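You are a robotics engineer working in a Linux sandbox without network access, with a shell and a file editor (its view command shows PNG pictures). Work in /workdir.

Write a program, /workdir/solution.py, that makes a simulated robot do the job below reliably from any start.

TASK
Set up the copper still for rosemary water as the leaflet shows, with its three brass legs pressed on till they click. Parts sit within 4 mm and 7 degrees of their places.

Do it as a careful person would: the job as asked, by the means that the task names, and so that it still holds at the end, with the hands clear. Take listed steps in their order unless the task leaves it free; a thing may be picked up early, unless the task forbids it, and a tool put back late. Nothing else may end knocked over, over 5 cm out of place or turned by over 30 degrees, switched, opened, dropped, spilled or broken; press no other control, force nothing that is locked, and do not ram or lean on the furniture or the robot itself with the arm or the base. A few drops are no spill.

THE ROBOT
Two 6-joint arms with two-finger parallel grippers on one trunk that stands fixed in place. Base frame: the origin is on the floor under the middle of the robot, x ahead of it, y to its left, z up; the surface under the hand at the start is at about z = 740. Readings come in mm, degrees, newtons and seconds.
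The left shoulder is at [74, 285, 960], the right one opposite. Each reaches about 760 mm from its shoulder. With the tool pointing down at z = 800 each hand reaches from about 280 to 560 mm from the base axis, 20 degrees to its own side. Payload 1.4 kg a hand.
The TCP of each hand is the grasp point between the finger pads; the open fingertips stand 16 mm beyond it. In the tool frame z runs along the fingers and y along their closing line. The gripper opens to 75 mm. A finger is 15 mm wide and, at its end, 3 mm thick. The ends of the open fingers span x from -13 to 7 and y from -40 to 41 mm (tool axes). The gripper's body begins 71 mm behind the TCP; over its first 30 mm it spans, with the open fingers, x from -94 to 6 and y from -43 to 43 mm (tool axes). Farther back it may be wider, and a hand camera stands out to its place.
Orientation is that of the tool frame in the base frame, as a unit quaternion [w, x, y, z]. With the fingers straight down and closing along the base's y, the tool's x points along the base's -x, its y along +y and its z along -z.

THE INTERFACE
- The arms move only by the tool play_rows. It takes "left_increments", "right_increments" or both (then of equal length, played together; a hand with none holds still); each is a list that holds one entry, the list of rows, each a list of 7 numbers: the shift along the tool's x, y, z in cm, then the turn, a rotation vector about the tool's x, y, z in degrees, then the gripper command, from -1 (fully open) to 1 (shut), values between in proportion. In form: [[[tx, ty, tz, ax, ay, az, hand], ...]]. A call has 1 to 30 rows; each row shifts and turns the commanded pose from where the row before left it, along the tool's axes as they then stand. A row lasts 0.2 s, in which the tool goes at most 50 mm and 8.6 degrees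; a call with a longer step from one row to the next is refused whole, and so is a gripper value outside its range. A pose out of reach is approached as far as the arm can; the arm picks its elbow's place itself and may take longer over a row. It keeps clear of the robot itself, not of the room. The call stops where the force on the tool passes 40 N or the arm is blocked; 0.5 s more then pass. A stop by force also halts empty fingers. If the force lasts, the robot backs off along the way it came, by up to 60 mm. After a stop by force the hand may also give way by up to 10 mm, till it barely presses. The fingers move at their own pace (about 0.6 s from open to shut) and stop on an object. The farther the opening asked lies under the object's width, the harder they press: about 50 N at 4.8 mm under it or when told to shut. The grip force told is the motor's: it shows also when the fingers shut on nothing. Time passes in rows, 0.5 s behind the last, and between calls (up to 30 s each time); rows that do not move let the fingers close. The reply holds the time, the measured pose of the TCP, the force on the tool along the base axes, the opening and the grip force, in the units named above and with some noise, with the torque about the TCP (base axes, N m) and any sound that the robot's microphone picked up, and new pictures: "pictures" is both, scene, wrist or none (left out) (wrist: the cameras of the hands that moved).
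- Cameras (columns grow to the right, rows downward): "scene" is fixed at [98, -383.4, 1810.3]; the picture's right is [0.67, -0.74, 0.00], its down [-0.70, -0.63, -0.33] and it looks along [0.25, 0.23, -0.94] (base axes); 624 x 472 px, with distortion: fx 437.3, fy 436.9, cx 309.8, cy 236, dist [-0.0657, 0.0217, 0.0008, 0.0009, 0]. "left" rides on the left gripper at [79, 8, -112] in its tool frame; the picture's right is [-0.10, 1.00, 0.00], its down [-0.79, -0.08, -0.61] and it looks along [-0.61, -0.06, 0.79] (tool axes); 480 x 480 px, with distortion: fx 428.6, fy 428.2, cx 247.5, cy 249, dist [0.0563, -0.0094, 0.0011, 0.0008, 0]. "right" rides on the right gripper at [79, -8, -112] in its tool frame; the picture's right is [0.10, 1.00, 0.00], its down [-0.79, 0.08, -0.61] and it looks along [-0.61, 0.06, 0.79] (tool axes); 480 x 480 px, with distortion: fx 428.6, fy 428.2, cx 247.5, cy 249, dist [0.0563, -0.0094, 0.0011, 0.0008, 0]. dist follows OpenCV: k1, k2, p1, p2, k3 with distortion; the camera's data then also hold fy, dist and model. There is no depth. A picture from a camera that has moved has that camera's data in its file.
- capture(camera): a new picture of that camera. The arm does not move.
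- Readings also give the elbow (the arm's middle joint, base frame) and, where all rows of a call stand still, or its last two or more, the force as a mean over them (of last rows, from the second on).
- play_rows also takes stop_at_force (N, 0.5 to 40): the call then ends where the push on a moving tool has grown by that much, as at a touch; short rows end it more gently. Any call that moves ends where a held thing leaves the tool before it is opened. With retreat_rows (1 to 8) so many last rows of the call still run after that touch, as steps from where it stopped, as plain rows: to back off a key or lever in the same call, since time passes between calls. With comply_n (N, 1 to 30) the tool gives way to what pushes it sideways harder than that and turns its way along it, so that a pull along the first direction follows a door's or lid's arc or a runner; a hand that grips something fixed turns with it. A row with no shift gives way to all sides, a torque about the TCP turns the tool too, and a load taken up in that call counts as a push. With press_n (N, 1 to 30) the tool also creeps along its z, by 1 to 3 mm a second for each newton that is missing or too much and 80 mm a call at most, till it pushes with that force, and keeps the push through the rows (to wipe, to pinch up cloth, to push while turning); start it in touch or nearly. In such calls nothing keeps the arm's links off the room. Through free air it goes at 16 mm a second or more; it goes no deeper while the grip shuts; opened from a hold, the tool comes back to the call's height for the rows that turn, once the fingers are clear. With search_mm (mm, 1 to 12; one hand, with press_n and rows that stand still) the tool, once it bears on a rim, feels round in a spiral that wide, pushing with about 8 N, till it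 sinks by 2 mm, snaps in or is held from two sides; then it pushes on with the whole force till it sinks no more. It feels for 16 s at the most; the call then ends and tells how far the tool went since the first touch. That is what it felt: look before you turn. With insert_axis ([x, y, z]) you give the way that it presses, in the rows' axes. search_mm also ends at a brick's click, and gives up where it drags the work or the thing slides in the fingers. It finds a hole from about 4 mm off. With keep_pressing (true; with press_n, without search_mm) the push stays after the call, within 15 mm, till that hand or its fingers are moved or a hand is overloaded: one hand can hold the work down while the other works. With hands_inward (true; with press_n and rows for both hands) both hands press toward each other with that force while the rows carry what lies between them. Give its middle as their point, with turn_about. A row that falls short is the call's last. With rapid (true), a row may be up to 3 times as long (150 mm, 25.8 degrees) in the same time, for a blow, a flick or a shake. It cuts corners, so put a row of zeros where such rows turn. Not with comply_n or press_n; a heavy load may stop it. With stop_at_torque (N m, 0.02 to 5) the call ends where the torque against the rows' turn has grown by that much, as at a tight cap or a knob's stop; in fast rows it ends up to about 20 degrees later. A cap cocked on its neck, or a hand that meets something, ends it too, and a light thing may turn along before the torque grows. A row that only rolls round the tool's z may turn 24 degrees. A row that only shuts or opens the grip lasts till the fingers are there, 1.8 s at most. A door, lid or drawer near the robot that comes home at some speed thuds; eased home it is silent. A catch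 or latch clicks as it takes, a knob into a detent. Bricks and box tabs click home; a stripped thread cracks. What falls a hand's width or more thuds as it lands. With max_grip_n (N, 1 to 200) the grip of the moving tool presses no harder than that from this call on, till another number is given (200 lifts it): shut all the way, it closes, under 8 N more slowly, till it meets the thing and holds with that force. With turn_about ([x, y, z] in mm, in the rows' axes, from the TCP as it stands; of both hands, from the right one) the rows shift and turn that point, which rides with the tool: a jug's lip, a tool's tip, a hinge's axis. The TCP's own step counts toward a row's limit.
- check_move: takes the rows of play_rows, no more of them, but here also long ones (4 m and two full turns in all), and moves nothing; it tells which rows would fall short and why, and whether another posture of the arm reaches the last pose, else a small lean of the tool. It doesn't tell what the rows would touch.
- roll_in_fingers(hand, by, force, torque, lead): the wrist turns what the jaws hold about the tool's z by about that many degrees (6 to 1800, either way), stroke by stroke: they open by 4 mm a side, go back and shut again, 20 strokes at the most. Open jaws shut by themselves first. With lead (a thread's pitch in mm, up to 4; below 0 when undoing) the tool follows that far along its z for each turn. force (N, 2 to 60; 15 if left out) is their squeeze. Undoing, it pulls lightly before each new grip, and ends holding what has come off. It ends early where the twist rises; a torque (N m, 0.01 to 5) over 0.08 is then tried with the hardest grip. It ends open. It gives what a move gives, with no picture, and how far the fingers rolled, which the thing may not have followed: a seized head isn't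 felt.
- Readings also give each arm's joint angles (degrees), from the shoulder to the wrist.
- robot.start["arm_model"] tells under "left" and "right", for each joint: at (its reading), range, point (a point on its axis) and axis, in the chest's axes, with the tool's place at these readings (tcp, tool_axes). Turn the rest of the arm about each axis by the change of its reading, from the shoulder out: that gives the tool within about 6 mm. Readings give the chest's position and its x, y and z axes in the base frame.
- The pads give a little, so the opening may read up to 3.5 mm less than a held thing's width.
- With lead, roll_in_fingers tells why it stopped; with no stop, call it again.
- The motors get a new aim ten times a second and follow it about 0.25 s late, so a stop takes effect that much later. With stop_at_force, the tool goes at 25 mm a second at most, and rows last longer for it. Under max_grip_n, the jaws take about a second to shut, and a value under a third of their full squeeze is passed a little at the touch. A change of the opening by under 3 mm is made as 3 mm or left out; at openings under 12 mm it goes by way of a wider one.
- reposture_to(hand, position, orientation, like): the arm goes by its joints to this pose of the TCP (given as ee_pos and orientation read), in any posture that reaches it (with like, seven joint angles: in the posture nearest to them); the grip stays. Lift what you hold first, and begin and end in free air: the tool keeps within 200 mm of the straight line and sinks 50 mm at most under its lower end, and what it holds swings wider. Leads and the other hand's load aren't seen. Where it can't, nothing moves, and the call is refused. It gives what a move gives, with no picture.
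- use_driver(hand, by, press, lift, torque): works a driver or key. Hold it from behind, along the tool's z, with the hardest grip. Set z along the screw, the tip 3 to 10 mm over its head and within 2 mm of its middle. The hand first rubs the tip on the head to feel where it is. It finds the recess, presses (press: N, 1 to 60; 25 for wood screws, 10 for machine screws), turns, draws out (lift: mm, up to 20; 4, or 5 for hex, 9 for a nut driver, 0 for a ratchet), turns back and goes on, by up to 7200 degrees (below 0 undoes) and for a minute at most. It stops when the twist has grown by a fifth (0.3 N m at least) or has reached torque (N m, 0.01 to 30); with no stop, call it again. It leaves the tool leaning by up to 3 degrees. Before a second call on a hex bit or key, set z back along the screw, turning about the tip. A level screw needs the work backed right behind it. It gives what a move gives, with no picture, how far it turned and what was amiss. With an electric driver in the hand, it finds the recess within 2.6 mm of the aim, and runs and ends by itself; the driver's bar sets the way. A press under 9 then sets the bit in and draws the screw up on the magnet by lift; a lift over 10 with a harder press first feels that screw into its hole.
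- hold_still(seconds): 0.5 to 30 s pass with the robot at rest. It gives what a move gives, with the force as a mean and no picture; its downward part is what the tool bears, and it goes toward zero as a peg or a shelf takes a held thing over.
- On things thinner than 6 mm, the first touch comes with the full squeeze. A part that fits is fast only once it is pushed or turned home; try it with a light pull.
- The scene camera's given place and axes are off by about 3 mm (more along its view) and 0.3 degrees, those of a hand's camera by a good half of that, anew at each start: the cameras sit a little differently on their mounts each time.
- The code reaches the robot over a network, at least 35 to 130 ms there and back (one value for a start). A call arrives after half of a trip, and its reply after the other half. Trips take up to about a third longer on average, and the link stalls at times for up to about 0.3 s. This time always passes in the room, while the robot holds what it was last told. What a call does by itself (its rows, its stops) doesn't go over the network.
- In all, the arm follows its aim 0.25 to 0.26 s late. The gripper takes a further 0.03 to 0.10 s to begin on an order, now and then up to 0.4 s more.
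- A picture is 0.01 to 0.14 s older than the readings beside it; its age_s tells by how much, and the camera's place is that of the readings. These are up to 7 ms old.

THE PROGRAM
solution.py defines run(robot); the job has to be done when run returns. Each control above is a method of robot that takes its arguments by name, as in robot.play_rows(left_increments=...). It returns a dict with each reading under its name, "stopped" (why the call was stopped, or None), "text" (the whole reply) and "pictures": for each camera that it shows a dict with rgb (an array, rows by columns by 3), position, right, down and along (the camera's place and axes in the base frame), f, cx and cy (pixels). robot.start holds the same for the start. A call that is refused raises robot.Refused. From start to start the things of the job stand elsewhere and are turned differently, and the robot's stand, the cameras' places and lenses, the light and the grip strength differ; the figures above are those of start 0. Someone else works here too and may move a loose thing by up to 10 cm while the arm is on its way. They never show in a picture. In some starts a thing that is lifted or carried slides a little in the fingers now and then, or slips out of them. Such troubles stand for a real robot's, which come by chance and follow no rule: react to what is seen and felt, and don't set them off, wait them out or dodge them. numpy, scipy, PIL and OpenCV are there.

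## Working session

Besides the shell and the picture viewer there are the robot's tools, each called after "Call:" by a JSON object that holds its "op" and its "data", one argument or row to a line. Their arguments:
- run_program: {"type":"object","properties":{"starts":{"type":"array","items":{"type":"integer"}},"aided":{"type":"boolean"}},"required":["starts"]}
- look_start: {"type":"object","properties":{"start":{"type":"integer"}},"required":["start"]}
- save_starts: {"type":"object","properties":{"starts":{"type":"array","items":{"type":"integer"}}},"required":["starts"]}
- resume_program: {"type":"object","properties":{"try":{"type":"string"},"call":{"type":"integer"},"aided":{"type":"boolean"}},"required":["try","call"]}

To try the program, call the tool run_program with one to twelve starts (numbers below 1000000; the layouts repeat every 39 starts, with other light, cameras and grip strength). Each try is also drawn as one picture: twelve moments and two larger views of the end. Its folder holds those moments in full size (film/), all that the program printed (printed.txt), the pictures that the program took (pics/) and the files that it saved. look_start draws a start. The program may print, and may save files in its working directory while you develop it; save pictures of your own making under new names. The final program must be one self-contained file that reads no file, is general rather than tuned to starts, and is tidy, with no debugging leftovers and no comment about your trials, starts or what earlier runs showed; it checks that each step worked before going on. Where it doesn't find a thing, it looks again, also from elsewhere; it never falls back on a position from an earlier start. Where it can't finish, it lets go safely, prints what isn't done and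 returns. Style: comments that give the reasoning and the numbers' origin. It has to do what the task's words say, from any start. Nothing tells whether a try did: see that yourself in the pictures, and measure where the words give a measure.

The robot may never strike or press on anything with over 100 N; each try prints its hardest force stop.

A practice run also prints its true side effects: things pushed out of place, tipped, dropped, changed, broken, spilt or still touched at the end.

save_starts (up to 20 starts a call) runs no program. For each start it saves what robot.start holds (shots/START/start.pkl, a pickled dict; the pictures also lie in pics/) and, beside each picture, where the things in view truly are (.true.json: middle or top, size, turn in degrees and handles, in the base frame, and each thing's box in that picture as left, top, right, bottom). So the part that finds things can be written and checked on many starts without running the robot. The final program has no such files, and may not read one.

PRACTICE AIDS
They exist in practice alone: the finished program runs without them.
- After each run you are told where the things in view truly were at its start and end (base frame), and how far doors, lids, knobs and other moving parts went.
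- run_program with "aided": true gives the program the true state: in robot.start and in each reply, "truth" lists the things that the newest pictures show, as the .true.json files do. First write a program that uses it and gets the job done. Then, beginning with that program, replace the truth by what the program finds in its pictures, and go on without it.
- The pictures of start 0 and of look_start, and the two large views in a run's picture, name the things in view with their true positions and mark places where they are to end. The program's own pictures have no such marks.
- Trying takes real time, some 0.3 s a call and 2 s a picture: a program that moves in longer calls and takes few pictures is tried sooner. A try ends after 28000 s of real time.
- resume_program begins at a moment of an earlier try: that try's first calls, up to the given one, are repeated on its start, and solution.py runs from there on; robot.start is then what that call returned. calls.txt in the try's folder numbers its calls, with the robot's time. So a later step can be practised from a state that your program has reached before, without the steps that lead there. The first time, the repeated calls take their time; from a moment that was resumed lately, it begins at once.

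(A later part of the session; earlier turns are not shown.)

```bash
cd /workdir && cat src/d_pic.py src/d_search.py src/e_belief.py
```

```text
# ----------------------------------------------------------------------------------------------
# Pictures
# ----------------------------------------------------------------------------------------------
# A colour is (light, tint, warmth): log brightness, log red/green less 0.4 of the warmth (the share
# that goes with a lamp's colour), log green/blue; all relative to the grey fingers, which removes
# exposure and cast. Material, mean and spread, as measured on the kit:
COLOURS = np.array([
    [MAT, 0.98, -0.110, 0.00, 0.25, 0.016, 0.035],
    [TABLE, 1.28, 0.016, 0.12, 0.25, 0.016, 0.04],
    [WOOD, 0.45, 0.172, 0.23, 0.30, 0.030, 0.07],
    [COPPER, 0.55, 0.36, 0.57, 0.40, 0.07, 0.16],
    [COPPER, 1.30, 0.24, 0.28, 0.30, 0.07, 0.12],       # its glare
    [COPPER, -0.10, 1.00, 0.80, 0.40, 0.45, 0.35],      # its hollows
    [BRASS, 0.40, -0.20, 1.15, 0.35, 0.16, 0.33],
    [RED, 0.55, 0.92, 0.11, 0.35, 0.10, 0.08],
    [BLUE, 0.30, -0.05, -0.60, 0.45, 0.15, 0.28],
    [BLUE, 0.65, 0.03, -0.12, 0.30, 0.08, 0.16],        # its sides, which mirror the table
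    [STEEL, 1.00, 0.008, 0.01, 0.35, 0.028, 0.07],
    [BLACK, -0.30, 0.005, -0.03, 0.45, 0.04, 0.07],
    [WHITE, 1.10, -0.005, -0.055, 0.45, 0.018, 0.045],
    [HERB, 0.15, -0.41, 0.30, 0.30, 0.07, 0.08]])


def colour_features(rgb):
    r, g, b = np.moveaxis(np.log(rgb + 4), -1, 0)      # the 4 keeps the grain of dark pixels small
    return np.stack([np.log(rgb.mean(-1) + 4), r - g - 0.4 * (g - b), g - b], -1)


def colour_bin(colour):
    """Index into the table of likenesses; the bins are finest near grey, where materials crowd."""
    light = np.clip(colour[..., 0] * 6 + 12.5, 0, 31).astype(np.int32)
    hue = np.clip(np.arcsinh(colour[..., 1:] * np.float32([14, 10])) * 7 + 28.5, 0, 55).astype(np.int32)
    return (light * 56 + hue[..., 0]) * 56 + hue[..., 1]


@functools.lru_cache(maxsize=None)
def likeness_table():
    """For each material and colour bin how well they fit: 1 for the material that fits best."""
    hues = np.sinh((np.arange(56) - 28) / 7)
    colours = np.stack(grid((np.arange(32) - 12) / 6, hues / 14, hues / 10), -1)
    fits = np.zeros((OTHER, len(colours)))
    for material, *row in COLOURS:
        odds = np.sum(((colours - row[:3]) / row[3:]) ** 2, -1)
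        fits[int(material)] += (1 + odds / 5) ** -4 / np.sqrt(np.prod(row[3:]))
    return np.sqrt(np.concatenate([fits / fits.max(0), np.ones_like(fits[:1])])).astype(np.float32)


def sample(image, uv):
    flat = np.ascontiguousarray(uv.reshape(len(uv), -1, 2), np.float32)
    out = cv2.remap(image, flat, None, cv2.INTER_LINEAR, borderMode=cv2.BORDER_REPLICATE)
    return out.reshape(uv.shape[:-1] + image.shape[2:])


class Lens:
    def __init__(self, data):
        self.focal = np.array([data["f"], data.get("fy", data["f"])], float)
        self.middle = np.array([data["cx"], data["cy"]], float) - 0.5
        self.dist = np.array(data.get("dist", np.zeros(5)), float)
        self.size = np.array(np.shape(data["rgb"])[1::-1])

    def project(self, points):
        """Pixels of points in the camera's frame (OpenCV's lens model)."""
        x, y = np.moveaxis(points[..., :2] / np.maximum(points[..., 2:], 1), -1, 0)
        k1, k2, p1, p2, k3 = self.dist
        rr = np.minimum(x * x + y * y, 2)
        gain = 1 + rr * (k1 + rr * (k2 + rr * k3))
        return np.stack([x * gain + 2 * p1 * x * y + p2 * (rr + 2 * x * x),
                         y * gain + 2 * p2 * x * y + p1 * (rr + 2 * y * y)], -1) * self.focal + self.middle

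    def rays(self, uv):
        flat = (uv - self.middle) / self.focal
        points = np.concatenate([flat, np.ones_like(flat[..., :1])], -1)
        for _ in range(2):
            points[..., :2] += (uv - self.project(points)) / self.focal
        return unit(points)


class Picture(Lens):
    def __init__(self, data, mount, opening):
        super().__init__(data)
        hand = np.zeros(self.size[::-1], np.uint8)
        for hull in hand_shape(opening).hulls[:-2]:
            corners = self.project(apply(inv(mount), hull.corners))
            cv2.fillConvexPoly(hand, cv2.convexHull(corners.round().astype(np.int32)), 1)
        outside = cv2.distanceTransform(1 - hand, cv2.DIST_L2, 3)
        self.free = outside > 4 + np.arange(self.size[1])[:, None] ** 2 / 25000     # nearer is less sure
        self.rgb = cv2.GaussianBlur(np.asarray(data["rgb"], np.float32), (0, 0), 0.8)
        self.grey = colour_features(np.median(self.rgb[cv2.erode(hand, np.ones((25, 25))) > 0][::7], 0))
        self.colour = colour_features(cv2.GaussianBlur(self.rgb, (0, 0), 0.6)) - self.grey
        self.colour -= self._lighting()
        self.bin = colour_bin(self.colour)

    def _lighting(self):
        """The light changes over the table, and is not the fingers'. Mat, table and plinth show how."""
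        off = self.colour[5::10, 5::10, None] - COLOURS[:3, 1:4]
        light, blur = np.zeros(3), functools.partial(cv2.GaussianBlur, ksize=(0, 0), sigmaX=8, borderType=0)
        for spread in ([0.6, 0.035, 0.12], [0.5, 0.025, 0.08], [0.4, 0.02, 0.06]):
            weight = self.free[5::10, 5::10, None] / (1 + np.sum(((off - light[..., None, :]) / spread) ** 2, -1)) ** 2
            light = blur(np.sum(off * weight[..., None], 2)) / (blur(weight.sum(2)) + 0.003)[..., None]
        return cv2.resize(light.astype(np.float32), self.free.shape[::-1])

    def clear(self, uv):
        inside = np.all((uv > 3) & (uv < self.size - 4), -1)
        u, v = np.moveaxis(np.where(inside[..., None], uv + 0.5, 0).astype(int), -1, 0)
        return inside & self.free[v, u]

    def likeness(self, material, uv):
        """The fit of the colour at uv (n, ..., 2) to each row's material (n)."""
        u, v = np.moveaxis(np.clip(uv + 0.5, 0, self.size - 1).astype(int), -1, 0)
        return likeness_table()[material.reshape((-1,) + (1,) * (u.ndim - 1)), self.bin[v, u]]


class Outline:
    """The visible edges of a shape at pose T in the camera, with the materials on both sides."""

    def __init__(self, picture, shape, T, others, most=600):
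        points, tangents, active = shape.edges(-T[:3, 3] @ T[:3, :3])
        source = np.flatnonzero(active)
        at = apply(T, points[source])
        uv = picture.project(at)
        keep = np.flatnonzero((at[:, 2] > 30) & picture.clear(uv))
        # Samples closer than 3 px along an edge would only repeat each other.
        stride = max(1.0, 3 * norm(apply(T, shape.centre)) / picture.focal[0] / shape.SPACING * (not shape.hulls),
                     len(keep) / most)
        keep = keep[np.arange(0, len(keep) - 0.5, stride).astype(int)]
        source, at, uv = source[keep], at[keep], uv[keep]
        along = picture.project(at + 0.2 * tangents[source] @ T[:3, :3].T) - uv
        normal = unit(along)[:, ::-1] * [1, -1]
        rays = picture.rays(np.concatenate([uv - 1.5 * normal, uv + 1.5 * normal]))
        distance, material, index = (a.reshape(2, -1) for a in trace([(shape, T)] + others, rays))
        pixel = norm(at) / picture.focal[0]
        # An edge shows if the shape is there on one side, and the sight gets that far on one side.
        seen = np.any(index == 0, 0) & (distance.max(0) > norm(at) - 0.7 - 3 * pixel)
        seen &= ~np.any((index != 0) & (distance < norm(at) - 4), 0) & (norm(along) > 0.05 / pixel)
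        seen &= shape.hit(-T[:3, 3] @ T[:3, :3], unit(at) @ T[:3, :3])[0] > norm(at) - 4
        # A faint edge (one material) right beside a plain one (two materials) would snap to that.
        strong = material[0] != material[1]
        if np.any(seen & strong):
            seen &= strong | (cKDTree(uv[seen & strong]).query(uv)[0] > 3.5)
        self.source, self.uv, self.normal = source[seen], uv[seen], normal[seen]
        self.local, self.material, self.own = points[self.source], material[:, seen], index[:, seen] == 0
        self.weight = np.where(strong[seen], 1, 0.35) * shape.trust[self.source]

    def __len__(self):
        return len(self.uv)

    def response(self, picture, uv, rows=slice(None)):
        """Contrast across the edges if they lay at uv (n, ..., 2), and a merit from 0 to 1.

        The merit grows with the contrast (half at a twentieth of the brightness) and with the fit
        of the colours on both sides; what lies behind the shape is less certain and counts less."""
        shape = (-1,) + (1,) * (uv.ndim - 2)
        normal = self.normal[rows].reshape(shape + (2,))
        before, after = sample(picture.rgb, uv - 0.8 * normal), sample(picture.rgb, uv + 0.8 * normal)
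        contrast = norm(after - before)
        merit = picture.clear(uv) / (1 + ((0.0144 * (before + after).sum(-1) + 2.5) / (contrast + 1e-3)) ** 2)
        for k, sign in enumerate((-1, 1)):
            floor = np.where(self.own[k, rows], 0.12, 0.35).reshape(shape)
            merit = merit * (floor + (1 - floor) * picture.likeness(self.material[k, rows], uv + sign * 2 * normal))
        return contrast, merit

    def candidates(self, picture, reach):
        """Along each normal, the offsets (px) of the peaks of contrast and their merits."""
        s = np.arange(-reach, reach + 0.1, 0.7)
        contrast, merit = self.response(picture, self.uv[:, None] + s[:, None] * self.normal[:, None])
        a, b, c = contrast[:, :-2], contrast[:, 1:-1], contrast[:, 2:]
        offset = s[1:-1] + 0.7 * np.clip(0.5 * (c - a) / np.maximum(2 * b - a - c, 1e-6), -0.5, 0.5)
        merit = ((b > a) & (b >= c)) * merit[:, 1:-1]
        order = np.argsort(-merit, 1)[:, :5]
        return np.take_along_axis(offset, order, 1), np.take_along_axis(merit, order, 1)

    def jacobian(self, picture, T):
        """Pixels along each normal for a step of the pose."""
        at = apply(T, self.local)
        flat = self.normal * picture.focal / at[:, 2:]
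        shift = np.c_[flat, -np.sum(flat * at[:, :2], 1) / at[:, 2]] @ T[:3, :3]
        return np.c_[shift, np.cross(self.local, shift) * RAD]


class Sighting:
    """The pose of a shape whose edges fit a picture best, given a guess and its covariance.

    quality is the share of the edges that were found (0 to 1), information tells how sharply they
    fix the pose, and step leads from the guess to it."""
    FEWEST = 14

    def __init__(self, picture, shape, guess, cov, others, start=np.zeros(6)):
        self.guess, self.pose, self.step, self.quality = guess, stepped(guess, start), start, 0.0
        self.outline = Outline(picture, shape, self.pose, others)
        if not self.visible:
            return
        J, rest = self.outline.jacobian(picture, self.pose), cov
        if np.percentile(np.sum(J @ cov * J, 1), 90) > 2.5 ** 2:
            rest = self._slide(picture, cov)
        self.doubt = np.sqrt(np.percentile(np.sum(J @ rest * J, 1), 90))
        # From wide to narrow, each edge is drawn to the peaks near it in proportion to their merits.
        rounds = ((31.5, (16, 12, 9)), (18.9, (9, 7, 5)), (10.5, (5, 3.5, 2.5)), (6.3, (2.5, 1.8, 1.2)),
                  (3.5, (1.1, 0.8, 0.7)))
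        prior = np.linalg.inv(cov)
        for reach, widths in rounds[np.sum(self.doubt < np.array([8, 4.5, 2])):]:
            if self.step is not start:
                self.outline = Outline(picture, shape, self.pose, others)
            if not self.visible:
                return
            offset, merit = self.outline.candidates(picture, reach)
            # The 7th unknown: blur and glare make a silhouette look up to half a pixel fat or thin.
            J = np.c_[self.outline.jacobian(picture, self.pose), -np.diff(1.0 * self.outline.own, axis=0).T]
            x, before, P = np.zeros(7), np.r_[self.step, 0], block_diag(prior, 0.3 ** -2)
            for width in np.repeat(widths, 3):
                share = merit * np.exp(-0.5 * ((offset - (J @ x)[:, None]) / width) ** 2)
                share /= share.sum(1, keepdims=True) + 0.1
                weight = self.outline.weight / width ** 2 / 2
                H = J.T @ ((weight * share.sum(1))[:, None] * J)
                x = np.linalg.solve(H + P, J.T @ (weight * np.sum(share * offset, 1)) - P @ before)
            self.step = self.step + x[:6]
            self.pose = stepped(guess, self.step)
        self.found = share.sum(1)
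        self.edge = np.average(self.found, weights=self.outline.weight)
        self.fill = self._fill(picture, shape, others)
        self.quality = self.edge * self.fill
        # Hundreds of edges would claim hundredths of a mm; the models and the light allow only this.
        H = H[:6, :6] - np.outer(H[6, :6], H[6, :6]) / (H[6, 6] + P[6, 6])
        sight, A = -self.pose[:3, 3] @ self.pose[:3, :3] - shape.centre, adjoint(pose(p=shape.centre))
        floor = block_diag(0.1 ** 2 * np.eye(3) + 0.002 ** 2 * np.outer(sight, sight),
                           (8 / shape.radius) ** 2 * np.eye(3))
        damping = np.linalg.inv(np.eye(6) + H @ A @ floor @ A.T)
        self.information = damping @ H
        self.step = np.linalg.solve(self.information + prior, damping @ (H + prior) @ self.step)
        self.pose, self.surprise = stepped(guess, self.step), self.step @ prior @ self.step

    @property
    def visible(self):
        return len(self.outline) >= self.FEWEST

    def _fill(self, picture, shape, others):
        """How well the colours within the outline fit."""
        uv = self.outline.uv
        uv = np.stack(grid(*np.linspace(uv.min(0), uv.max(0), 18).T), 1)
        _, material, index = trace([(shape, self.pose)] + others, picture.rays(uv))
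        inside = (index == 0) & picture.clear(uv)
        return (picture.likeness(material[inside], uv[inside]).sum() + 1) / (inside.sum() + 1.5)

    def _slide(self, picture, cov):
        """Shift the whole outline over the part of the picture where it may be. Gives the doubt that is left."""
        middle = self.outline.local.mean(0)
        nudged = apply(stepped(self.pose, np.eye(6) * 0.01), middle[None])[:, 0]
        G = (picture.project(nudged) - picture.project(apply(self.pose, middle))).T / 0.01
        C = G @ cov @ G.T + np.eye(2)
        spread = np.sqrt(np.diag(C))
        shifts = np.stack(grid(*[np.arange(-3.5 * s, 3.5 * s, max(1.2, np.sqrt(spread.prod()) / 9)) for s in spread]), 1)
        odds = np.sum(shifts @ np.linalg.inv(C) * shifts, 1)
        shifts, odds = shifts[odds < 12], odds[odds < 12]
        rows = slice(None, None, 1 + len(self.outline) // 100)
        merit = self.outline.response(picture, self.outline.uv[rows, None] + shifts, rows)[1]
        best = np.argmax(self.outline.weight[rows] @ merit * (1 - 0.01 * odds))
        self.step = self.step + cov @ G.T @ np.linalg.solve(C, shifts[best])
        self.pose = stepped(self.guess, self.step)
        return cov - cov @ G.T @ np.linalg.solve(C, G @ cov)


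# ----------------------------------------------------------------------------------------------
# Searching: colour tells where a thing may be and how it may lie, then its edges decide.
# ----------------------------------------------------------------------------------------------
class View:
    """A picture with its camera's pose, and what every third pixel should show."""
    UV = np.stack(grid(np.arange(1.0, 480, 3), np.arange(1.0, 480, 3))[::-1], 1)
    SIDE = 160

    def __init__(self, picture, camera, scene):
        self.picture, self.camera, self.others = picture, camera, []
        self.rays, self.open = picture.rays(self.UV), picture.clear(self.UV)
        self.distance, self.material = np.full(len(self.UV), np.inf), np.full(len(self.UV), OTHER)
        self.likeness = likeness_table()[:, picture.bin[1::3, 1::3].ravel()]
        self.include(scene)

    def include(self, scene):
        scene = [(shape, inv(self.camera) @ T) for shape, T in scene]
        distance, material, _ = trace(scene, self.rays)
        self.material = np.where(distance < self.distance, material, self.material)
        self.distance, self.others = np.minimum(distance, self.distance), self.others + scene

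    def evidence(self):
        """For each material and pixel, by how much it fits better than the floor that should be there."""
        floor = self.likeness[self.material, np.arange(len(self.UV))]
        floor = np.where(self.material <= TABLE, self.likeness[:WOOD].max(0), floor)
        return ((self.likeness - floor) * (self.open & (self.material <= WOOD))).reshape(-1, self.SIDE, self.SIDE)

    def shows(self, points):
        """Whether a small thing at each point would be in plain view."""
        at = apply(inv(self.camera), points)
        uv = self.picture.project(at)
        u, v = np.clip(uv // 3, 0, self.SIDE - 1).astype(int).T
        free = self.picture.clear(uv[:, None] + 20 * direction(np.arange(0, 360, 60))[:, :2]).all(1)
        return free & (at[:, 2] > 50) & (norm(at) < np.minimum(self.distance[v * self.SIDE + u] + 20, 540))

    def resting(self, kind, R, uv, floor_at):
        """The pose in which a thing, turned by R, rests with its middle at a pixel."""
        eye, ray = self.camera[:3, 3], self.camera[:3, :3] @ self.picture.rays(np.asarray(uv, float))
        middle, height = eye + ray * (BOARD_TOP - eye[2]) / ray[2], R[2] @ kind.shape.centre - kind.lowest(R)
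        for _ in range(2):
            middle = eye + ray * (floor_at(middle) + height - eye[2]) / ray[2]
        return pose(R, middle - R @ kind.shape.centre)

    def guesses(self, kind, floor_at):
        """(overlap, pose) for the likeliest attitudes at each patch of the kind's colours."""
        evidence, shape, attitudes = self.evidence(), kind.shape, kind.attitudes()
        own = [m for m in {*shape.material, *(hull.material for hull in shape.hulls)} if m != MAT]
        patches = np.maximum(evidence[own].max(0), 0)
        if np.sum(patches > 0.5) < 12:
            return
        scale = self.picture.focal[0] / 3 * shape.radius        # coarse pixels, times the distance
        smooth = cv2.GaussianBlur(patches ** 2, (0, 0), 0.4 * scale / np.median(self.distance[patches.ravel() > 0.5]))
        peaks = np.flatnonzero((smooth == cv2.dilate(smooth, np.ones((9, 9)))) & (smooth > 0.05))
        for peak in peaks[np.argsort(-smooth.ravel()[peaks])[:5]]:
            if (self.camera[2, :3] @ self.rays[peak]) > -0.25:
                continue
            found = []
            for R in attitudes:
                T = inv(self.camera) @ self.resting(kind, R, self.UV[peak], floor_at)
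                radius = scale / apply(T, shape.centre)[2]
                around = np.stack(grid(*[np.unique(np.linspace(-1.2, 1.2, 25) * radius // 1)] * 2), 1)
                shifts = np.stack(grid(*[np.unique(np.linspace(-0.6, 0.6, 13) * radius // 1)] * 2), 1)
                around = around[norm(around) < 1.2 * radius]
                distance, material, _ = trace([(shape, T)], self.picture.rays(self.UV[peak] + 3 * around))
                inside = distance < np.inf
                u, v = np.clip(self.UV[peak] // 3 + around[:, None] + shifts, 0, self.SIDE - 1).astype(int).T
                gain = evidence[material[inside], v[:, inside], u[:, inside]].sum(1)
                gain = (gain - 0.6 * patches[v[:, ~inside], u[:, ~inside]].sum(1)) / max(inside.sum(), 1)
                found.append((gain.max(), R, self.UV[peak] + 3 * shifts[gain.argmax()]))
            # Upright is the likeliest by far, and is tried in any case.
            best = sorted(range(len(found)), key=lambda i: -found[i][0] - (i == 0 and not kind.folds))[:4]
            for gain, R, uv in (found[i] for i in best if found[i][0] > 0.08):
                yield gain, self.resting(kind, R, uv, floor_at)


def rest_covariance(kind, T):
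    """Of a pose that rests on the floor, or with one side on the board's edge (by up to 17 degrees)."""
    reach = 0.1 * kind.shape.radius
    A = adjoint(pose(T[:3, :3].T, kind.shape.centre)) * [reach, reach, 2.5, 7, 7, 7]
    return A @ A.T


def agree(views, kind, T, others=(), cov=None):
    """Fit a pose to all views that show it. Gives the mean quality, and the pose."""
    A = adjoint(pose(p=kind.shape.centre)) * [1.5, 1.5, 1.5, 0.3, 0.3, 0.3]        # each camera's own error
    qualities, weights, noise, cov = [0], [12], A @ A.T, rest_covariance(kind, T) if cov is None else cov
    for view in views:
        middle = apply(inv(view.camera) @ T, kind.shape.centre)
        if middle[2] + kind.shape.radius < 100 or norm(middle[:2]) > 0.8 * middle[2] + kind.shape.radius:
            continue
        seen = Sighting(view.picture, kind.shape, inv(view.camera) @ T, cov + noise,
                        view.others + [(shape, inv(view.camera) @ U) for shape, U in others])
        if seen.visible:
            qualities.append(seen.quality)
            weights.append(len(seen.outline))
        if seen.quality > 0.3:
            T = stepped(T, cov @ np.linalg.solve(cov + noise, seen.step))
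            H = np.linalg.solve(np.eye(6) + seen.information @ noise, seen.information)
            cov = np.linalg.inv(np.linalg.inv(cov) + H)
    return np.average(qualities, weights=weights), T


def search(views, kind, floor_at):
    """(quality, pose) of the few places where a thing of this kind fits best."""
    guesses = sorted(((gain, view, T) for view in views for gain, T in view.guesses(kind, floor_at)),
                     key=lambda guess: -guess[0])
    fits = [(*agree([view], kind, T), view) for _, view, T in guesses[:24]]
    found = []
    for quality, T, first in sorted(fits, key=lambda fit: -fit[0]):
        alike = [norm(apply(T, kind.shape.centre) - apply(U, kind.shape.centre)) < 10
                 and angle(T[:3, 2], U[:3, 2]) < 25 for _, U in found]
        if quality > 0.2 and len(found) < 5 and not any(alike):
            found.append(agree([first] + [v for v in views if v is not first], kind, T))
    return found


# ----------------------------------------------------------------------------------------------
# What is known: one Kalman filter over the errors of both arms, their cameras and all things.
# The readings are off by degrees, but by a few fixed causes, which sightings of the plinth reveal.
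# ----------------------------------------------------------------------------------------------
class Belief:
    def __init__(self):
        self.cov, self.members = np.zeros((0, 0)), []

    def add(self, member, spread):
        self.members.append(member)
        self.cov = block_diag(self.cov, np.diag(np.square(spread)))
        return np.arange(len(self.cov) - len(spread), len(self.cov))

    def relation(self, seen, viewer, offset=np.eye(4)):
        """The matrix from all errors to the step of `seen` against `viewer`, and its covariance."""
        G = adjoint(inv(seen.pose @ offset)) @ (seen.jacobian() - viewer.jacobian())
        return G, G @ self.cov @ G.T + 1e-6 * np.eye(6)

    def learn(self, seen, viewer, found, information):
        """Take in that `seen` is now thought to be at `found` in the viewer's frame."""
        G, S = self.relation(seen, viewer)
        PG = self.cov @ G.T
        for _ in range(3):      # repeated, since a first correction of degrees is not quite linear
            errors = PG @ np.linalg.solve(S, gap(inv(viewer.pose) @ seen.pose, found))
            for member in self.members:
                member.absorb(errors[member.slots])
        self.cov -= PG @ np.linalg.solve(np.eye(6) + information @ S, information) @ PG.T
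        self.cov = (self.cov + self.cov.T) / 2


class Frame:
    """An uncertain pose that rides on a parent frame, or stands in the room (parent None)."""

    def __init__(self, belief, parent, local, spread):
        self.belief, self.parent, self.local = belief, parent, local
        self.slots = belief.add(self, spread)

    @property
    def pose(self):
        return self.local if self.parent is None else self.parent.pose @ self.local

    def jacobian(self):
        """The step of the room's frame that moves this one as each error does."""
        J = np.zeros((6, len(self.belief.cov))) if self.parent is None else self.parent.jacobian()
        J[:, self.slots] += adjoint(self.pose)
        return J

    def absorb(self, step):
        self.local = stepped(self.local, step)

    def doubt(self, spread, at=np.eye(4)):
        """It may have moved by about this step, counted in the frame `at` that rides on it."""
        A = adjoint(at) * spread
        self.belief.cov[np.ix_(self.slots, self.slots)] += A @ A.T

    def reset(self, parent, local, spread, at=np.eye(4)):
        self.parent, self.local = parent, local
        self.belief.cov[self.slots], self.belief.cov[:, self.slots] = 0, 0
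        self.doubt(spread, at)

    def attach(self, parent):
        """From now on ride on `parent`, staying where it is."""
        F = np.eye(len(self.belief.cov))
        F[self.slots] = self.belief.relation(self, parent)[0]
        self.belief.cov = F @ self.belief.cov @ F.T
        self.parent, self.local = parent, inv(parent.pose) @ self.pose
```

```bash
cd /workdir && cat src/f_arm.py src/g_cell.py
```

```text
# ----------------------------------------------------------------------------------------------
# One arm: where it truly is, and how to get it somewhere in spite of its soft, sticky joints.
# ----------------------------------------------------------------------------------------------
class Trouble(Exception):
    """Something did not go as planned; the step looks again and tries anew."""


class Arm(Frame):
    """The frame is the tool's true pose. "Joints" are true angles, "motors" are as they are read."""
    # A joint's true angle is its reading plus five terms; their usual sizes and spreads:
    ERRORS = np.array([[0, 0, 0, 0, 0, 0],                      # a fixed offset
                       [0, 0.05, 0.1, 0.4, 0.7, 0.5],           # sag for each N m of weight
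                       [0.17, 0.03, 0, 0.02, 0.06, 0.04],       # play, trailing the last motion
                       [0, 0, 0, 0, 0, 0],                      # play, leaning with the weight
                       [0, 0, 0, 0, 0, 0]])                     # the rest, which drifts as it moves
    SPREADS = np.array([[2, 2, 2, 2, 2, 2], [0.001, 0.06, 0.1, 0.4, 0.6, 0.6], [0.07, 0.04, 0.04, 0.05, 0.07, 0.07],
                        [0.001, 0.001, 0.001, 0.1, 0.1, 0.1], [0.05, 0.04, 0.04, 0.08, 0.08, 0.08]])
    DRAG = np.array([0.25, 0.8, 0.6, 0.55, 0.55, 0.45])         # degrees that a sliding joint trails its aim
    SPRINGS = np.array([80, 80, 80, 10, 10, 10])                # N m a radian by which a joint is off its aim
    OPEN = 75

    def __init__(self, robot, belief, side):
        self.robot, self.side, self.opening = robot, side, self.OPEN
        self.held = self.grasp = None
        super().__init__(belief, Frame(belief, None, SHOULDER[side], [8, 8, 5, 1.5, 1.5, 1.5]), None,
                         self.SPREADS.ravel())
        self.errors, self.play, self.motors = self.ERRORS.copy(), np.zeros(6), None
        self.lag, self.lag_cov = np.c_[np.zeros(6), self.DRAG], np.tile(np.diag([0.2, 0.2]) ** 2, (6, 1, 1))
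        self.read(robot.start)
        data = robot.start["pictures"].get(side) or robot.capture(camera=side)["pictures"][side]
        axes = Rotation.from_matrix(np.array([data["right"], data["down"], data["along"]]).T).as_matrix()
        mount = inv(SHOULDER[side] @ forward(self.motors)[0]) @ pose(axes, data["position"])
        self.camera, self.lens = Frame(belief, self, mount, [1.5, 1.5, 1.5, 0.2, 0.2, 0.2]), Lens(data)
        self.relax()

    def terms(self, q, play):
        torque, ones = gravity_torques(q), np.ones_like(q)
        return np.stack([ones, torque, -play * ones, np.tanh(torque / 0.05), ones], -2)

    def absorb(self, step):
        self.errors += step.reshape(5, 6)
        self.joints = self.motors + np.sum(self.now * self.errors, 0)
        self.local = forward(self.joints)[0]

    def jacobian(self):
        J = self.parent.jacobian()
        J[:, self.slots] += np.tile(adjoint(self.parent.pose) @ twists(self.joints), 5) * self.now.ravel()
        return J

    def read(self, reply):
        """Joint angles and tool pose are both rounded; together they give the motors more finely."""
        self.reply, get = reply, lambda name: np.array(reply[f"{self.side}_{name}"], float)
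        q = np.delete(get("joint angles"), 2)
        q = q * [-1, 1, 1, 1, -1, -1] + [0, 0, 0, 0, 180, 0] if self.side == "left" else q
        T = inv(SHOULDER[self.side]) @ pose(Rotation.from_quat(np.roll(get("orientation"), -1)).as_matrix(),
                                            get("ee_pos"))
        J = adjoint(inv(T)) @ twists(q)
        q = q + np.linalg.solve(J.T @ J + 2 * np.eye(6), J.T @ gap(forward(q)[0], T))
        moved = q - (q if self.motors is None else self.motors)
        self.motors, self.width, self.force = q, float(get("gripper_width")), get("force")
        self.play = np.clip(self.play + moved / np.maximum(self.errors[2], 0.05), -1, 1)
        self.now = self.terms(q, self.play)
        kept, drift = np.exp(-norm(moved) / 25), self.slots[24:]
        self.belief.cov[drift] *= kept
        self.belief.cov[:, drift] *= kept
        self.belief.cov[drift, drift] += (1 - kept ** 2) * self.SPREADS[4] ** 2
        self.absorb(np.r_[np.zeros(24), (kept - 1) * self.errors[4]])

    def solve(self, T):
        return inverse(inv(self.parent.pose) @ T)

    def tool_at(self, q):
        return self.parent.pose @ forward(q)[0]

    def slack(self, q):
        """Degrees left to the nearest joint's end."""
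        q = q - (self.joints - self.motors)
        return np.nan_to_num(np.minimum(q - LOW, HIGH - q).min(-1), nan=-99)

    def relax(self):
        """Aim at where the arm is. Rows are steps from the aim, which is unknown at first and after a stop."""
        self.aim = forward(self.motors)[0]
        T = SHOULDER[self.side] @ self.aim
        try:
            self.read(self.robot.reposture_to(
                hand=self.side, position=T[:3, 3].tolist(), like=list(self.reply[f"{self.side}_joint angles"]),
                orientation=np.roll(Rotation.from_matrix(T[:3, :3]).as_quat(), 1).tolist()))
        except self.robot.Refused:
            pass

    def send(self, aims, **options):
        """Play a row for each aim of the motors (more, where a step would be too long). Gives what was said."""
        steps, said = [], ""
        for T in forward(np.clip(aims, LOW + 0.3, HIGH - 0.3))[0]:
            whole = gap(self.aim, T)
            parts = int(max(norm(whole[:3]) / 48, norm(whole[3:]) / 8.3)) + 1
            between = stepped(self.aim, whole * np.linspace(0, 1, parts + 1)[:, None])
            steps.extend(gap(between[:-1], between[1:]))
            self.aim = T
        rows = np.c_[np.array(steps) * [0.1, 0.1, 0.1, 1, 1, 1], np.full(len(steps), 1 - 2 * self.opening / self.OPEN)]
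        for first in range(0, len(rows), 30):
            self.read(self.robot.play_rows(**{f"{self.side}_increments": [rows[first:first + 30].tolist()]}, **options))
            said += self.reply["text"]
            if self.reply["stopped"]:
                why = self.reply["stopped"]
                self.relax()
                raise Trouble(f"the {self.side} arm stopped: {why}")
        return said

    def follow(self, path, free=True, **options):
        """Lead the joints along a path, a row for each entry.

        Each aim lies ahead of its joint by the lag that friction needs; a joint that is to stay gets
        an aim in the middle of its dead band. Moves through free air teach the lag."""
        steps = np.diff(path, axis=0, prepend=self.joints[None])
        moving, start = abs(steps).sum(0) > 0.06, self.motors
        sense = np.sign(steps + 1e-3 * steps.sum(0)) * moving
        aims = path - np.sum(self.terms(path, sense) * self.errors, -2)
        aims = np.where(moving, aims, start) + self.lag[:, 0] + sense * self.lag[:, 1]
        said = self.send(aims, **options)
        h, slid = np.c_[np.ones(6), sense[-1]], (sense[-1] * (self.motors - start) > 0.25) & free
        self.lag_cov += np.diag([0.15, 0.08]) ** 2 * min(1, 0.03 + norm(self.motors - start) / 30)
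        k = (self.lag_cov @ h[..., None])[..., 0]
        gain = k / (np.sum(k * h, 1) + 0.13 ** 2)[:, None] * slid[:, None]
        self.lag += gain * np.clip(aims[-1] - self.motors - np.sum(h * self.lag, 1), -0.7, 0.7)[:, None]
        self.lag_cov -= gain[:, :, None] * k[:, None, :]
        return said

    def swing_to(self, q, speed):
        """Straight in joint space at up to `speed` mm a row, easing in and out."""
        T = forward(np.linspace(self.joints, q, 9))[0]
        steps = norm(gap(T[:-1], T[1:]).reshape(8, 2, 3)).max(0) * 8
        t = np.linspace(0, 1, 3 + int(1.4 * max(steps[0] / speed, steps[1] / 7.5)))[1:, None]
        self.follow(self.joints + (q - self.joints) * (0.2 * t + 0.8 * t * t * (3 - 2 * t)))

    def line(self, T, speed):
        whole = gap(self.pose, T)
        shares = np.linspace(0, 1, 3 + int(max(norm(whole[:3]) / speed, norm(whole[3:]) / 4)))[1:, None]
        path = self.solve(stepped(self.pose, whole * shares))
        if self.slack(path).min() < 0:
            raise Trouble(f"the {self.side} arm does not reach")
        return path

    def glide(self, T, speed=6, free=True):
        """Take the tool straight to T."""
        return self.follow(self.line(T, speed), free)

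    # ---- setting a held part down to half a millimetre ----
    # Straight down, only joints 2 to 4 turn. The others are set beforehand and then stay stuck.
    def fit(self, q, T, free):
        """Joints that bring the held part to T by turning only the `free` ones, and by how much they miss."""
        kind, q = self.held.kind, q.copy()
        # A degree of tilt harms a fit like 0.4 mm; a turn counts by how far it shifts pins and holes.
        weights = np.array([1, 1, 1, 0.4, 0.4, 0.8 * RAD * kind.shape.radius * (kind.folds > 1)])
        for _ in range(3):
            now = self.tool_at(q) @ self.held.local
            J = (adjoint(inv(now) @ self.parent.pose) @ twists(q))[:, free] * weights[:, None]
            miss = gap(now, T) * weights
            change = np.linalg.solve(J.T @ J + 0.005 * np.eye(len(free)), J.T @ miss)
            q[free] += change
        return q, norm(miss - J @ change)

    def plumb(self, T, free, speed=3, **options):
        whole = T[:3, 3] - self.held.pose[:3, 3]
        path = [self.joints]
        for share in np.linspace(1, 0, 3 + int(norm(whole) / speed))[1:]:
            path.append(self.fit(path[-1], shifted(T, -share * whole[2] * Z - share ** 3 * whole * [1, 1, 0]), free)[0])
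        return self.follow(np.array(path[1:]), False, **options)

    def trim(self, T):
        """Set joints 1, 5 and 6 for bringing the part to T.

        A joint breaks loose with a jerk, so it cannot make a small step: it takes a run-up instead.
        Where it stops is partly chance, so as few joints as will do are turned, until it is right."""
        scatter = {0: 0.5, 4: 0.35, 5: 0.1}        # mm at the part
        sets = [list(some) for count in (1, 2, 3) for some in itertools.combinations(scatter, count)]
        lead = np.zeros(6)
        for attempt in range(7):
            if self.fit(self.joints, T, UPRIGHT)[1] < 0.4 + 0.05 * attempt:
                return
            fits = [self.fit(self.joints, T, some + UPRIGHT) for some in sets]
            costs = [norm([miss, *(scatter[j] for j in some)]) + 0.04 * norm(q - self.joints)
                     for some, (q, miss) in zip(sets, fits)]
            some, q = sets[np.argmin(costs)], fits[np.argmin(costs)][0]
            goal, run_up = self.joints.copy(), np.zeros(6)
            goal[some], run_up[some] = q[some] + lead[some], np.array([0.9, 0, 0, 0, 1.5, 2.5])[some]
            if np.any((goal - self.joints)[some] < run_up[some]):
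                self.follow(np.linspace(self.joints, goal - run_up, 4)[1:], False)
            start = np.where(run_up > 0, np.minimum(self.joints, goal - 0.3), self.joints)
            self.follow(np.linspace(start, np.where(run_up > 0, goal, start), 5)[1:], False)
            lead[some] += 0.6 * (q - self.joints)[some]

    def push(self, force):
        """Press on with the held part. Each joint's aim leads by as much as its spring needs for its
        share of the force, so that the push is straight; a lower aim for the tool would push askew."""
        lever = adjoint(pose(p=-self.held.pose[:3, 3]) @ self.parent.pose) @ twists(self.joints)
        torques = force @ lever[:3] / RAD / 1000
        lead = torques / self.SPRINGS / RAD + self.lag[:, 0] + np.tanh(torques / 0.1) * self.lag[:, 1]
        return self.send(np.linspace(inverse(self.aim), self.motors + lead, 4)[1:])

    def grip(self, opening, force=200):
        self.opening = opening
        self.send(inverse(self.aim)[None].repeat(2, 0), max_grip_n=force)

    def picture(self):
        """A row that stands still lets the arm settle, and gives the readings with the picture."""
        self.send(inverse(self.aim)[None], pictures="wrist")
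        return Picture(self.reply["pictures"][self.side], self.camera.local, round(self.width))

    def body(self, q=None):
        """The arm as (shape, pose) pairs, for the other one to keep clear of and not to look through."""
        tool, points, _ = forward(self.joints if q is None else q)
        points = apply(self.parent.pose, points)
        return [(hand_shape(round(self.width)), self.parent.pose @ tool)] + [
            (LINKS[j - 1], pose(swing(Z, points[j + 1] - points[j]), points[j])) for j in (1, 2, 3)]


UPRIGHT = [1, 2, 3]     # the joints that move in the arm's upright plane
LINKS = [Shape(rod(-r * Z, (length + r) * Z, r, OTHER)) for length, r in ((264, 48), (252, 50), (74, 42))]


# ----------------------------------------------------------------------------------------------
# The cell: both arms and all things; looking at them and moving among them.
# ----------------------------------------------------------------------------------------------
class NoWay(Trouble):
    """A move could not be planned; nothing has moved."""


class Thing(Frame):
    def __init__(self, belief, kind, T, spread):
        super().__init__(belief, None, T, spread)
        self.kind, self.shape = kind, kind.shape

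    @property
    def middle(self):
        return apply(self.pose, self.shape.centre)


class Cell:
    MARGIN = 25         # mm kept free on the way: the arm strays by up to 10 mm, things are known to 5

    def __init__(self, robot):
        self.belief, self.things, self.board, self.plinth = Belief(), [], None, None
        self.arms = [Arm(robot, self.belief, side) for side in ("left", "right")]
        self.keep_out = []
        self.random = np.random.default_rng(0)

    def other(self, arm):
        return self.arms[arm is self.arms[0]]

    def add(self, kind, T, spread):
        self.things.append(Thing(self.belief, kind, T, spread))
        return self.things[-1]

    def scene(self, without=()):
        """(shape, pose) of the table and all that is on it, but for some things."""
        return [(t.shape, t.pose) for t in self.things if t not in without] + (
            [(TABLE_SHAPE, self.board.pose)] if self.board else [])

    def fixed(self, without=()):
        return self.scene(without) + [(STAND, np.eye(4)), (AROUND, self.board.pose) if self.board else (FAR_HALF, np.eye(4))]

    def in_view(self, arm, without=()):
        return self.scene(without) + self.other(arm).body()

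    def obstacles(self, arm):
        return self.fixed((arm.held,)) + self.other(arm).body() + self.keep_out

    # ---- seeing ----
    def sight(self, arm, picture, thing):
        to_camera, cov = inv(arm.camera.pose), self.belief.relation(thing, arm.camera)[1]
        others = [(shape, to_camera @ T) for shape, T in self.in_view(arm, (thing,))]
        fit = functools.partial(Sighting, picture, thing.shape, to_camera @ thing.pose, cov, others)
        best = fit()
        for _ in range(3):      # from far off a fit can catch on a part of the outline only
            if best.visible and best.quality < 0.62 and best.doubt > 2.5:
                best = max(best, fit(self.random.multivariate_normal(np.zeros(6), cov)), key=lambda s: s.quality)
        return best

    def accept(self, arm, thing, sighting):
        self.belief.learn(thing, arm.camera, sighting.pose, sighting.information)

    def look(self, arm, *things, picture=None):
        """Learn from a new picture. Tells for each thing that is in view whether it was found."""
        picture, found = picture or arm.picture(), {}
        for thing in things:
            sighting = self.sight(arm, picture, thing)
            if not sighting.visible:
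                continue
            if sighting.quality < 0.45 or sighting.surprise > 25:
                # It may have slipped or been pushed. Believe that if it explains the picture better.
                before = self.belief.cov.copy()
                thing.doubt([6, 6, 0, 0, 0, 3] if thing.kind is PLINTH else [5, 5, 4, 7, 7, 7 * thing.kind.folds / 3],
                            pose(p=thing.shape.centre))
                moved = self.sight(arm, picture, thing)
                if moved.quality > max(sighting.quality + 0.1 * (sighting.surprise < 25) - 0.02, 0.42):
                    sighting = moved
                else:
                    self.belief.cov = before
            if sighting.quality > 0.33 and sighting.surprise < 40:
                self.accept(arm, thing, sighting)
                found[thing] = True
            elif len(sighting.outline) > 3 * Sighting.FEWEST:
                found[thing] = False
        return found

    # ---- keeping clear ----
    def balls(self, arm, q, opening, load=False):
        T, points, axes = forward(q)
        hand = hand_balls(round(opening))
        if load and arm.held:
            skin = apply(arm.held.local, arm.held.shape.skin)
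            hand = np.r_[hand, np.c_[skin, np.full(len(skin), 2)]]
        links, radii = link_balls(points, axes)
        centres = np.concatenate([apply(T, hand[:, :3]), links], -2)
        return apply(arm.parent.pose, centres), np.r_[hand[:, 3], radii]

    def clearance(self, arm, q, scene, opening=None, load=False, reach=MARGIN):
        """The least gap (up to `reach`) between the arm and the scene, for each row of joint angles."""
        centres, radii = self.balls(arm, q, arm.width if opening is None else opening, load)
        gaps = np.full(len(q), float(reach))
        for group in (radii <= 12, (radii > 12) & (radii < 35), radii >= 35):
            free = distance_to(scene, centres[:, group], reach + radii[group].max()) - radii[group]
            gaps = np.minimum(gaps, free.min(1))
        # The hand's plate and camera against the arm's own links, which it comes near to by design.
        hand, links = (radii > 12) & (radii < 30), slice(-10, -2)
        own = norm(centres[:, hand, None] - centres[:, None, links]) - radii[hand, None] - radii[links]
        return np.minimum(gaps, 3 * own.min((1, 2)))

    def route(self, arm, goal):
        """Joint angles to pass on a clear way to `goal`, the shortest through a random road map."""
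        scene, ends = self.obstacles(arm), np.array([arm.joints, goal])
        marks = np.array([[0, 0, 0], [80, 0, -110], [-44, 0, -240]])        # fingers, camera, wrist
        tight = self.clearance(arm, ends, scene, load=True) - 1.5
        end_marks = apply(arm.tool_at(ends), marks)

        def clear(q, margin):
            # Close to either end the way may be as tight as that end is.
            away = norm(apply(arm.tool_at(q), marks)[:, None] - end_marks).max(-1)
            needed = np.minimum((tight + 0.2 * away).min(1), margin - 1)
            return self.clearance(arm, q, scene, load=True) >= needed

        def length(a, b):
            return norm((a - b) * [7, 7, 5, 4, 3, 2])       # about mm for each degree

        tools = arm.tool_at(ends)
        exits = arm.solve(np.concatenate([shifted(tools @ on(0, 0, -back), up * Z)
                                          for back, up in ((0, 50), (0, 110), (0, 170), (50, 0), (50, 60), (100, 60))]))
        exits = exits[arm.slack(exits) > 3]
        for count, margin in ((0, self.MARGIN), (50, self.MARGIN), (80, 17), (200, 11)):
            share = self.random.choice([0, 0, 0.25, 0.5, 0.75, 1, 1], (count, 1))
            size = self.random.uniform(0.15, 1.3, (count, 1))
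            change = size * self.random.normal([0, -28, 5, 0, 0, 0], [12, 14, 22, 16, 8, 10], (count, 6))
            change[:, 3] -= change[:, 1] + change[:, 2]         # the tool keeps about its pitch
            nodes = np.r_[exits, np.clip(ends[0] + share * (goal - ends[0]) + change, LOW + 8, HIGH - 8)]
            nodes = np.r_[ends, nodes[clear(nodes, margin)]] if count else ends
            costs, checked = length(nodes[:, None], nodes) + 60, set()
            for _ in range(1 + 2 * count):
                before, way = dijkstra(costs, indices=0, return_predecessors=True)[1], [1]
                while way[0] > 0:
                    way.insert(0, before[way[0]])
                if way[0] < 0:
                    break
                for a, b in set(zip(way, way[1:])) - checked:
                    between = np.linspace(nodes[a], nodes[b], 4 + int(length(nodes[a], nodes[b]) / 14))[1:-1]
                    if not clear(between, margin).all():
                        costs[a, b] = costs[b, a] = 0
                        break
                    checked.add((a, b))
                else:
                    return nodes[way[1:]]
        raise NoWay(f"no clear way for the {arm.side} arm")

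    def travel(self, arm, goal):
        for q in self.route(arm, goal):
            arm.swing_to(q, 32 if arm.held else 45)

    def widest(self, arm, q, grasp, without):
        """The opening for a grasp at these joint angles: wide, unless that gets near something."""
        openings = np.linspace(grasp.loose, grasp.gape, 3)
        gaps = [self.clearance(arm, q, self.fixed(without), opening, reach=5).min() for opening in openings]
        return openings[np.argmax(gaps + openings / 8)]

    def park(self, arm):
        """Folded back over its own side of the platform, out of the other arm's way."""
        goal = np.array([15.0 if arm.side == "left" else -15.0, -15, 95, 70, 90, 0])
        if abs(arm.joints - goal).max() > 3:
            self.travel(arm, goal)

    def viewpoint(self, arm, target, distances, elevations, wish=lambda sight, q: 0, without=(), spins=(0,)):
        """Joint angles from which the camera sees `target` in the half that the fingers leave free.

        `wish` gives a cost for each direction from the target to the camera and its joint angles."""
        azimuth, elevation, distance, spin = grid(np.arange(0, 360, 12), elevations, distances, spins)
        sight = direction(azimuth, elevation)
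        ray = arm.camera.local[:3, :3] @ arm.lens.rays(arm.lens.size * [0.5, 0.33])
        level = pose(about(Z, azimuth + 180) @ about(Y, elevation - 90) @ DOWN @ about(Z, spin) @ swing(ray, Z),
                     target + distance[:, None] * sight)
        q = arm.solve(level @ pose(p=-arm.camera.local[:3, 3]))
        cost = wish(sight, q) + distance / 100 + norm(q - arm.joints) / 200 + np.maximum(12 - arm.slack(q), 0) / 6
        blocked = trace([(shape, shifted(T, -target)) for shape, T in self.in_view(arm, without)], sight)[0] < distance
        order = [i for i in np.argsort(cost + 5 * blocked) if arm.slack(q[i]) > 4]
        scene = self.obstacles(arm)
        for first in range(0, len(order), 40):
            some = order[first:first + 40]
            for i in np.array(some)[self.clearance(arm, q[some], scene, load=True) > self.MARGIN - 5]:
                yield q[i]

    def visit(self, arm, choices):
        """Go to the first of these joint angles that there is a way to."""
        for q in itertools.islice(choices, 4):
            with contextlib.suppress(NoWay):
                self.travel(arm, q)
                return True
        return False
```

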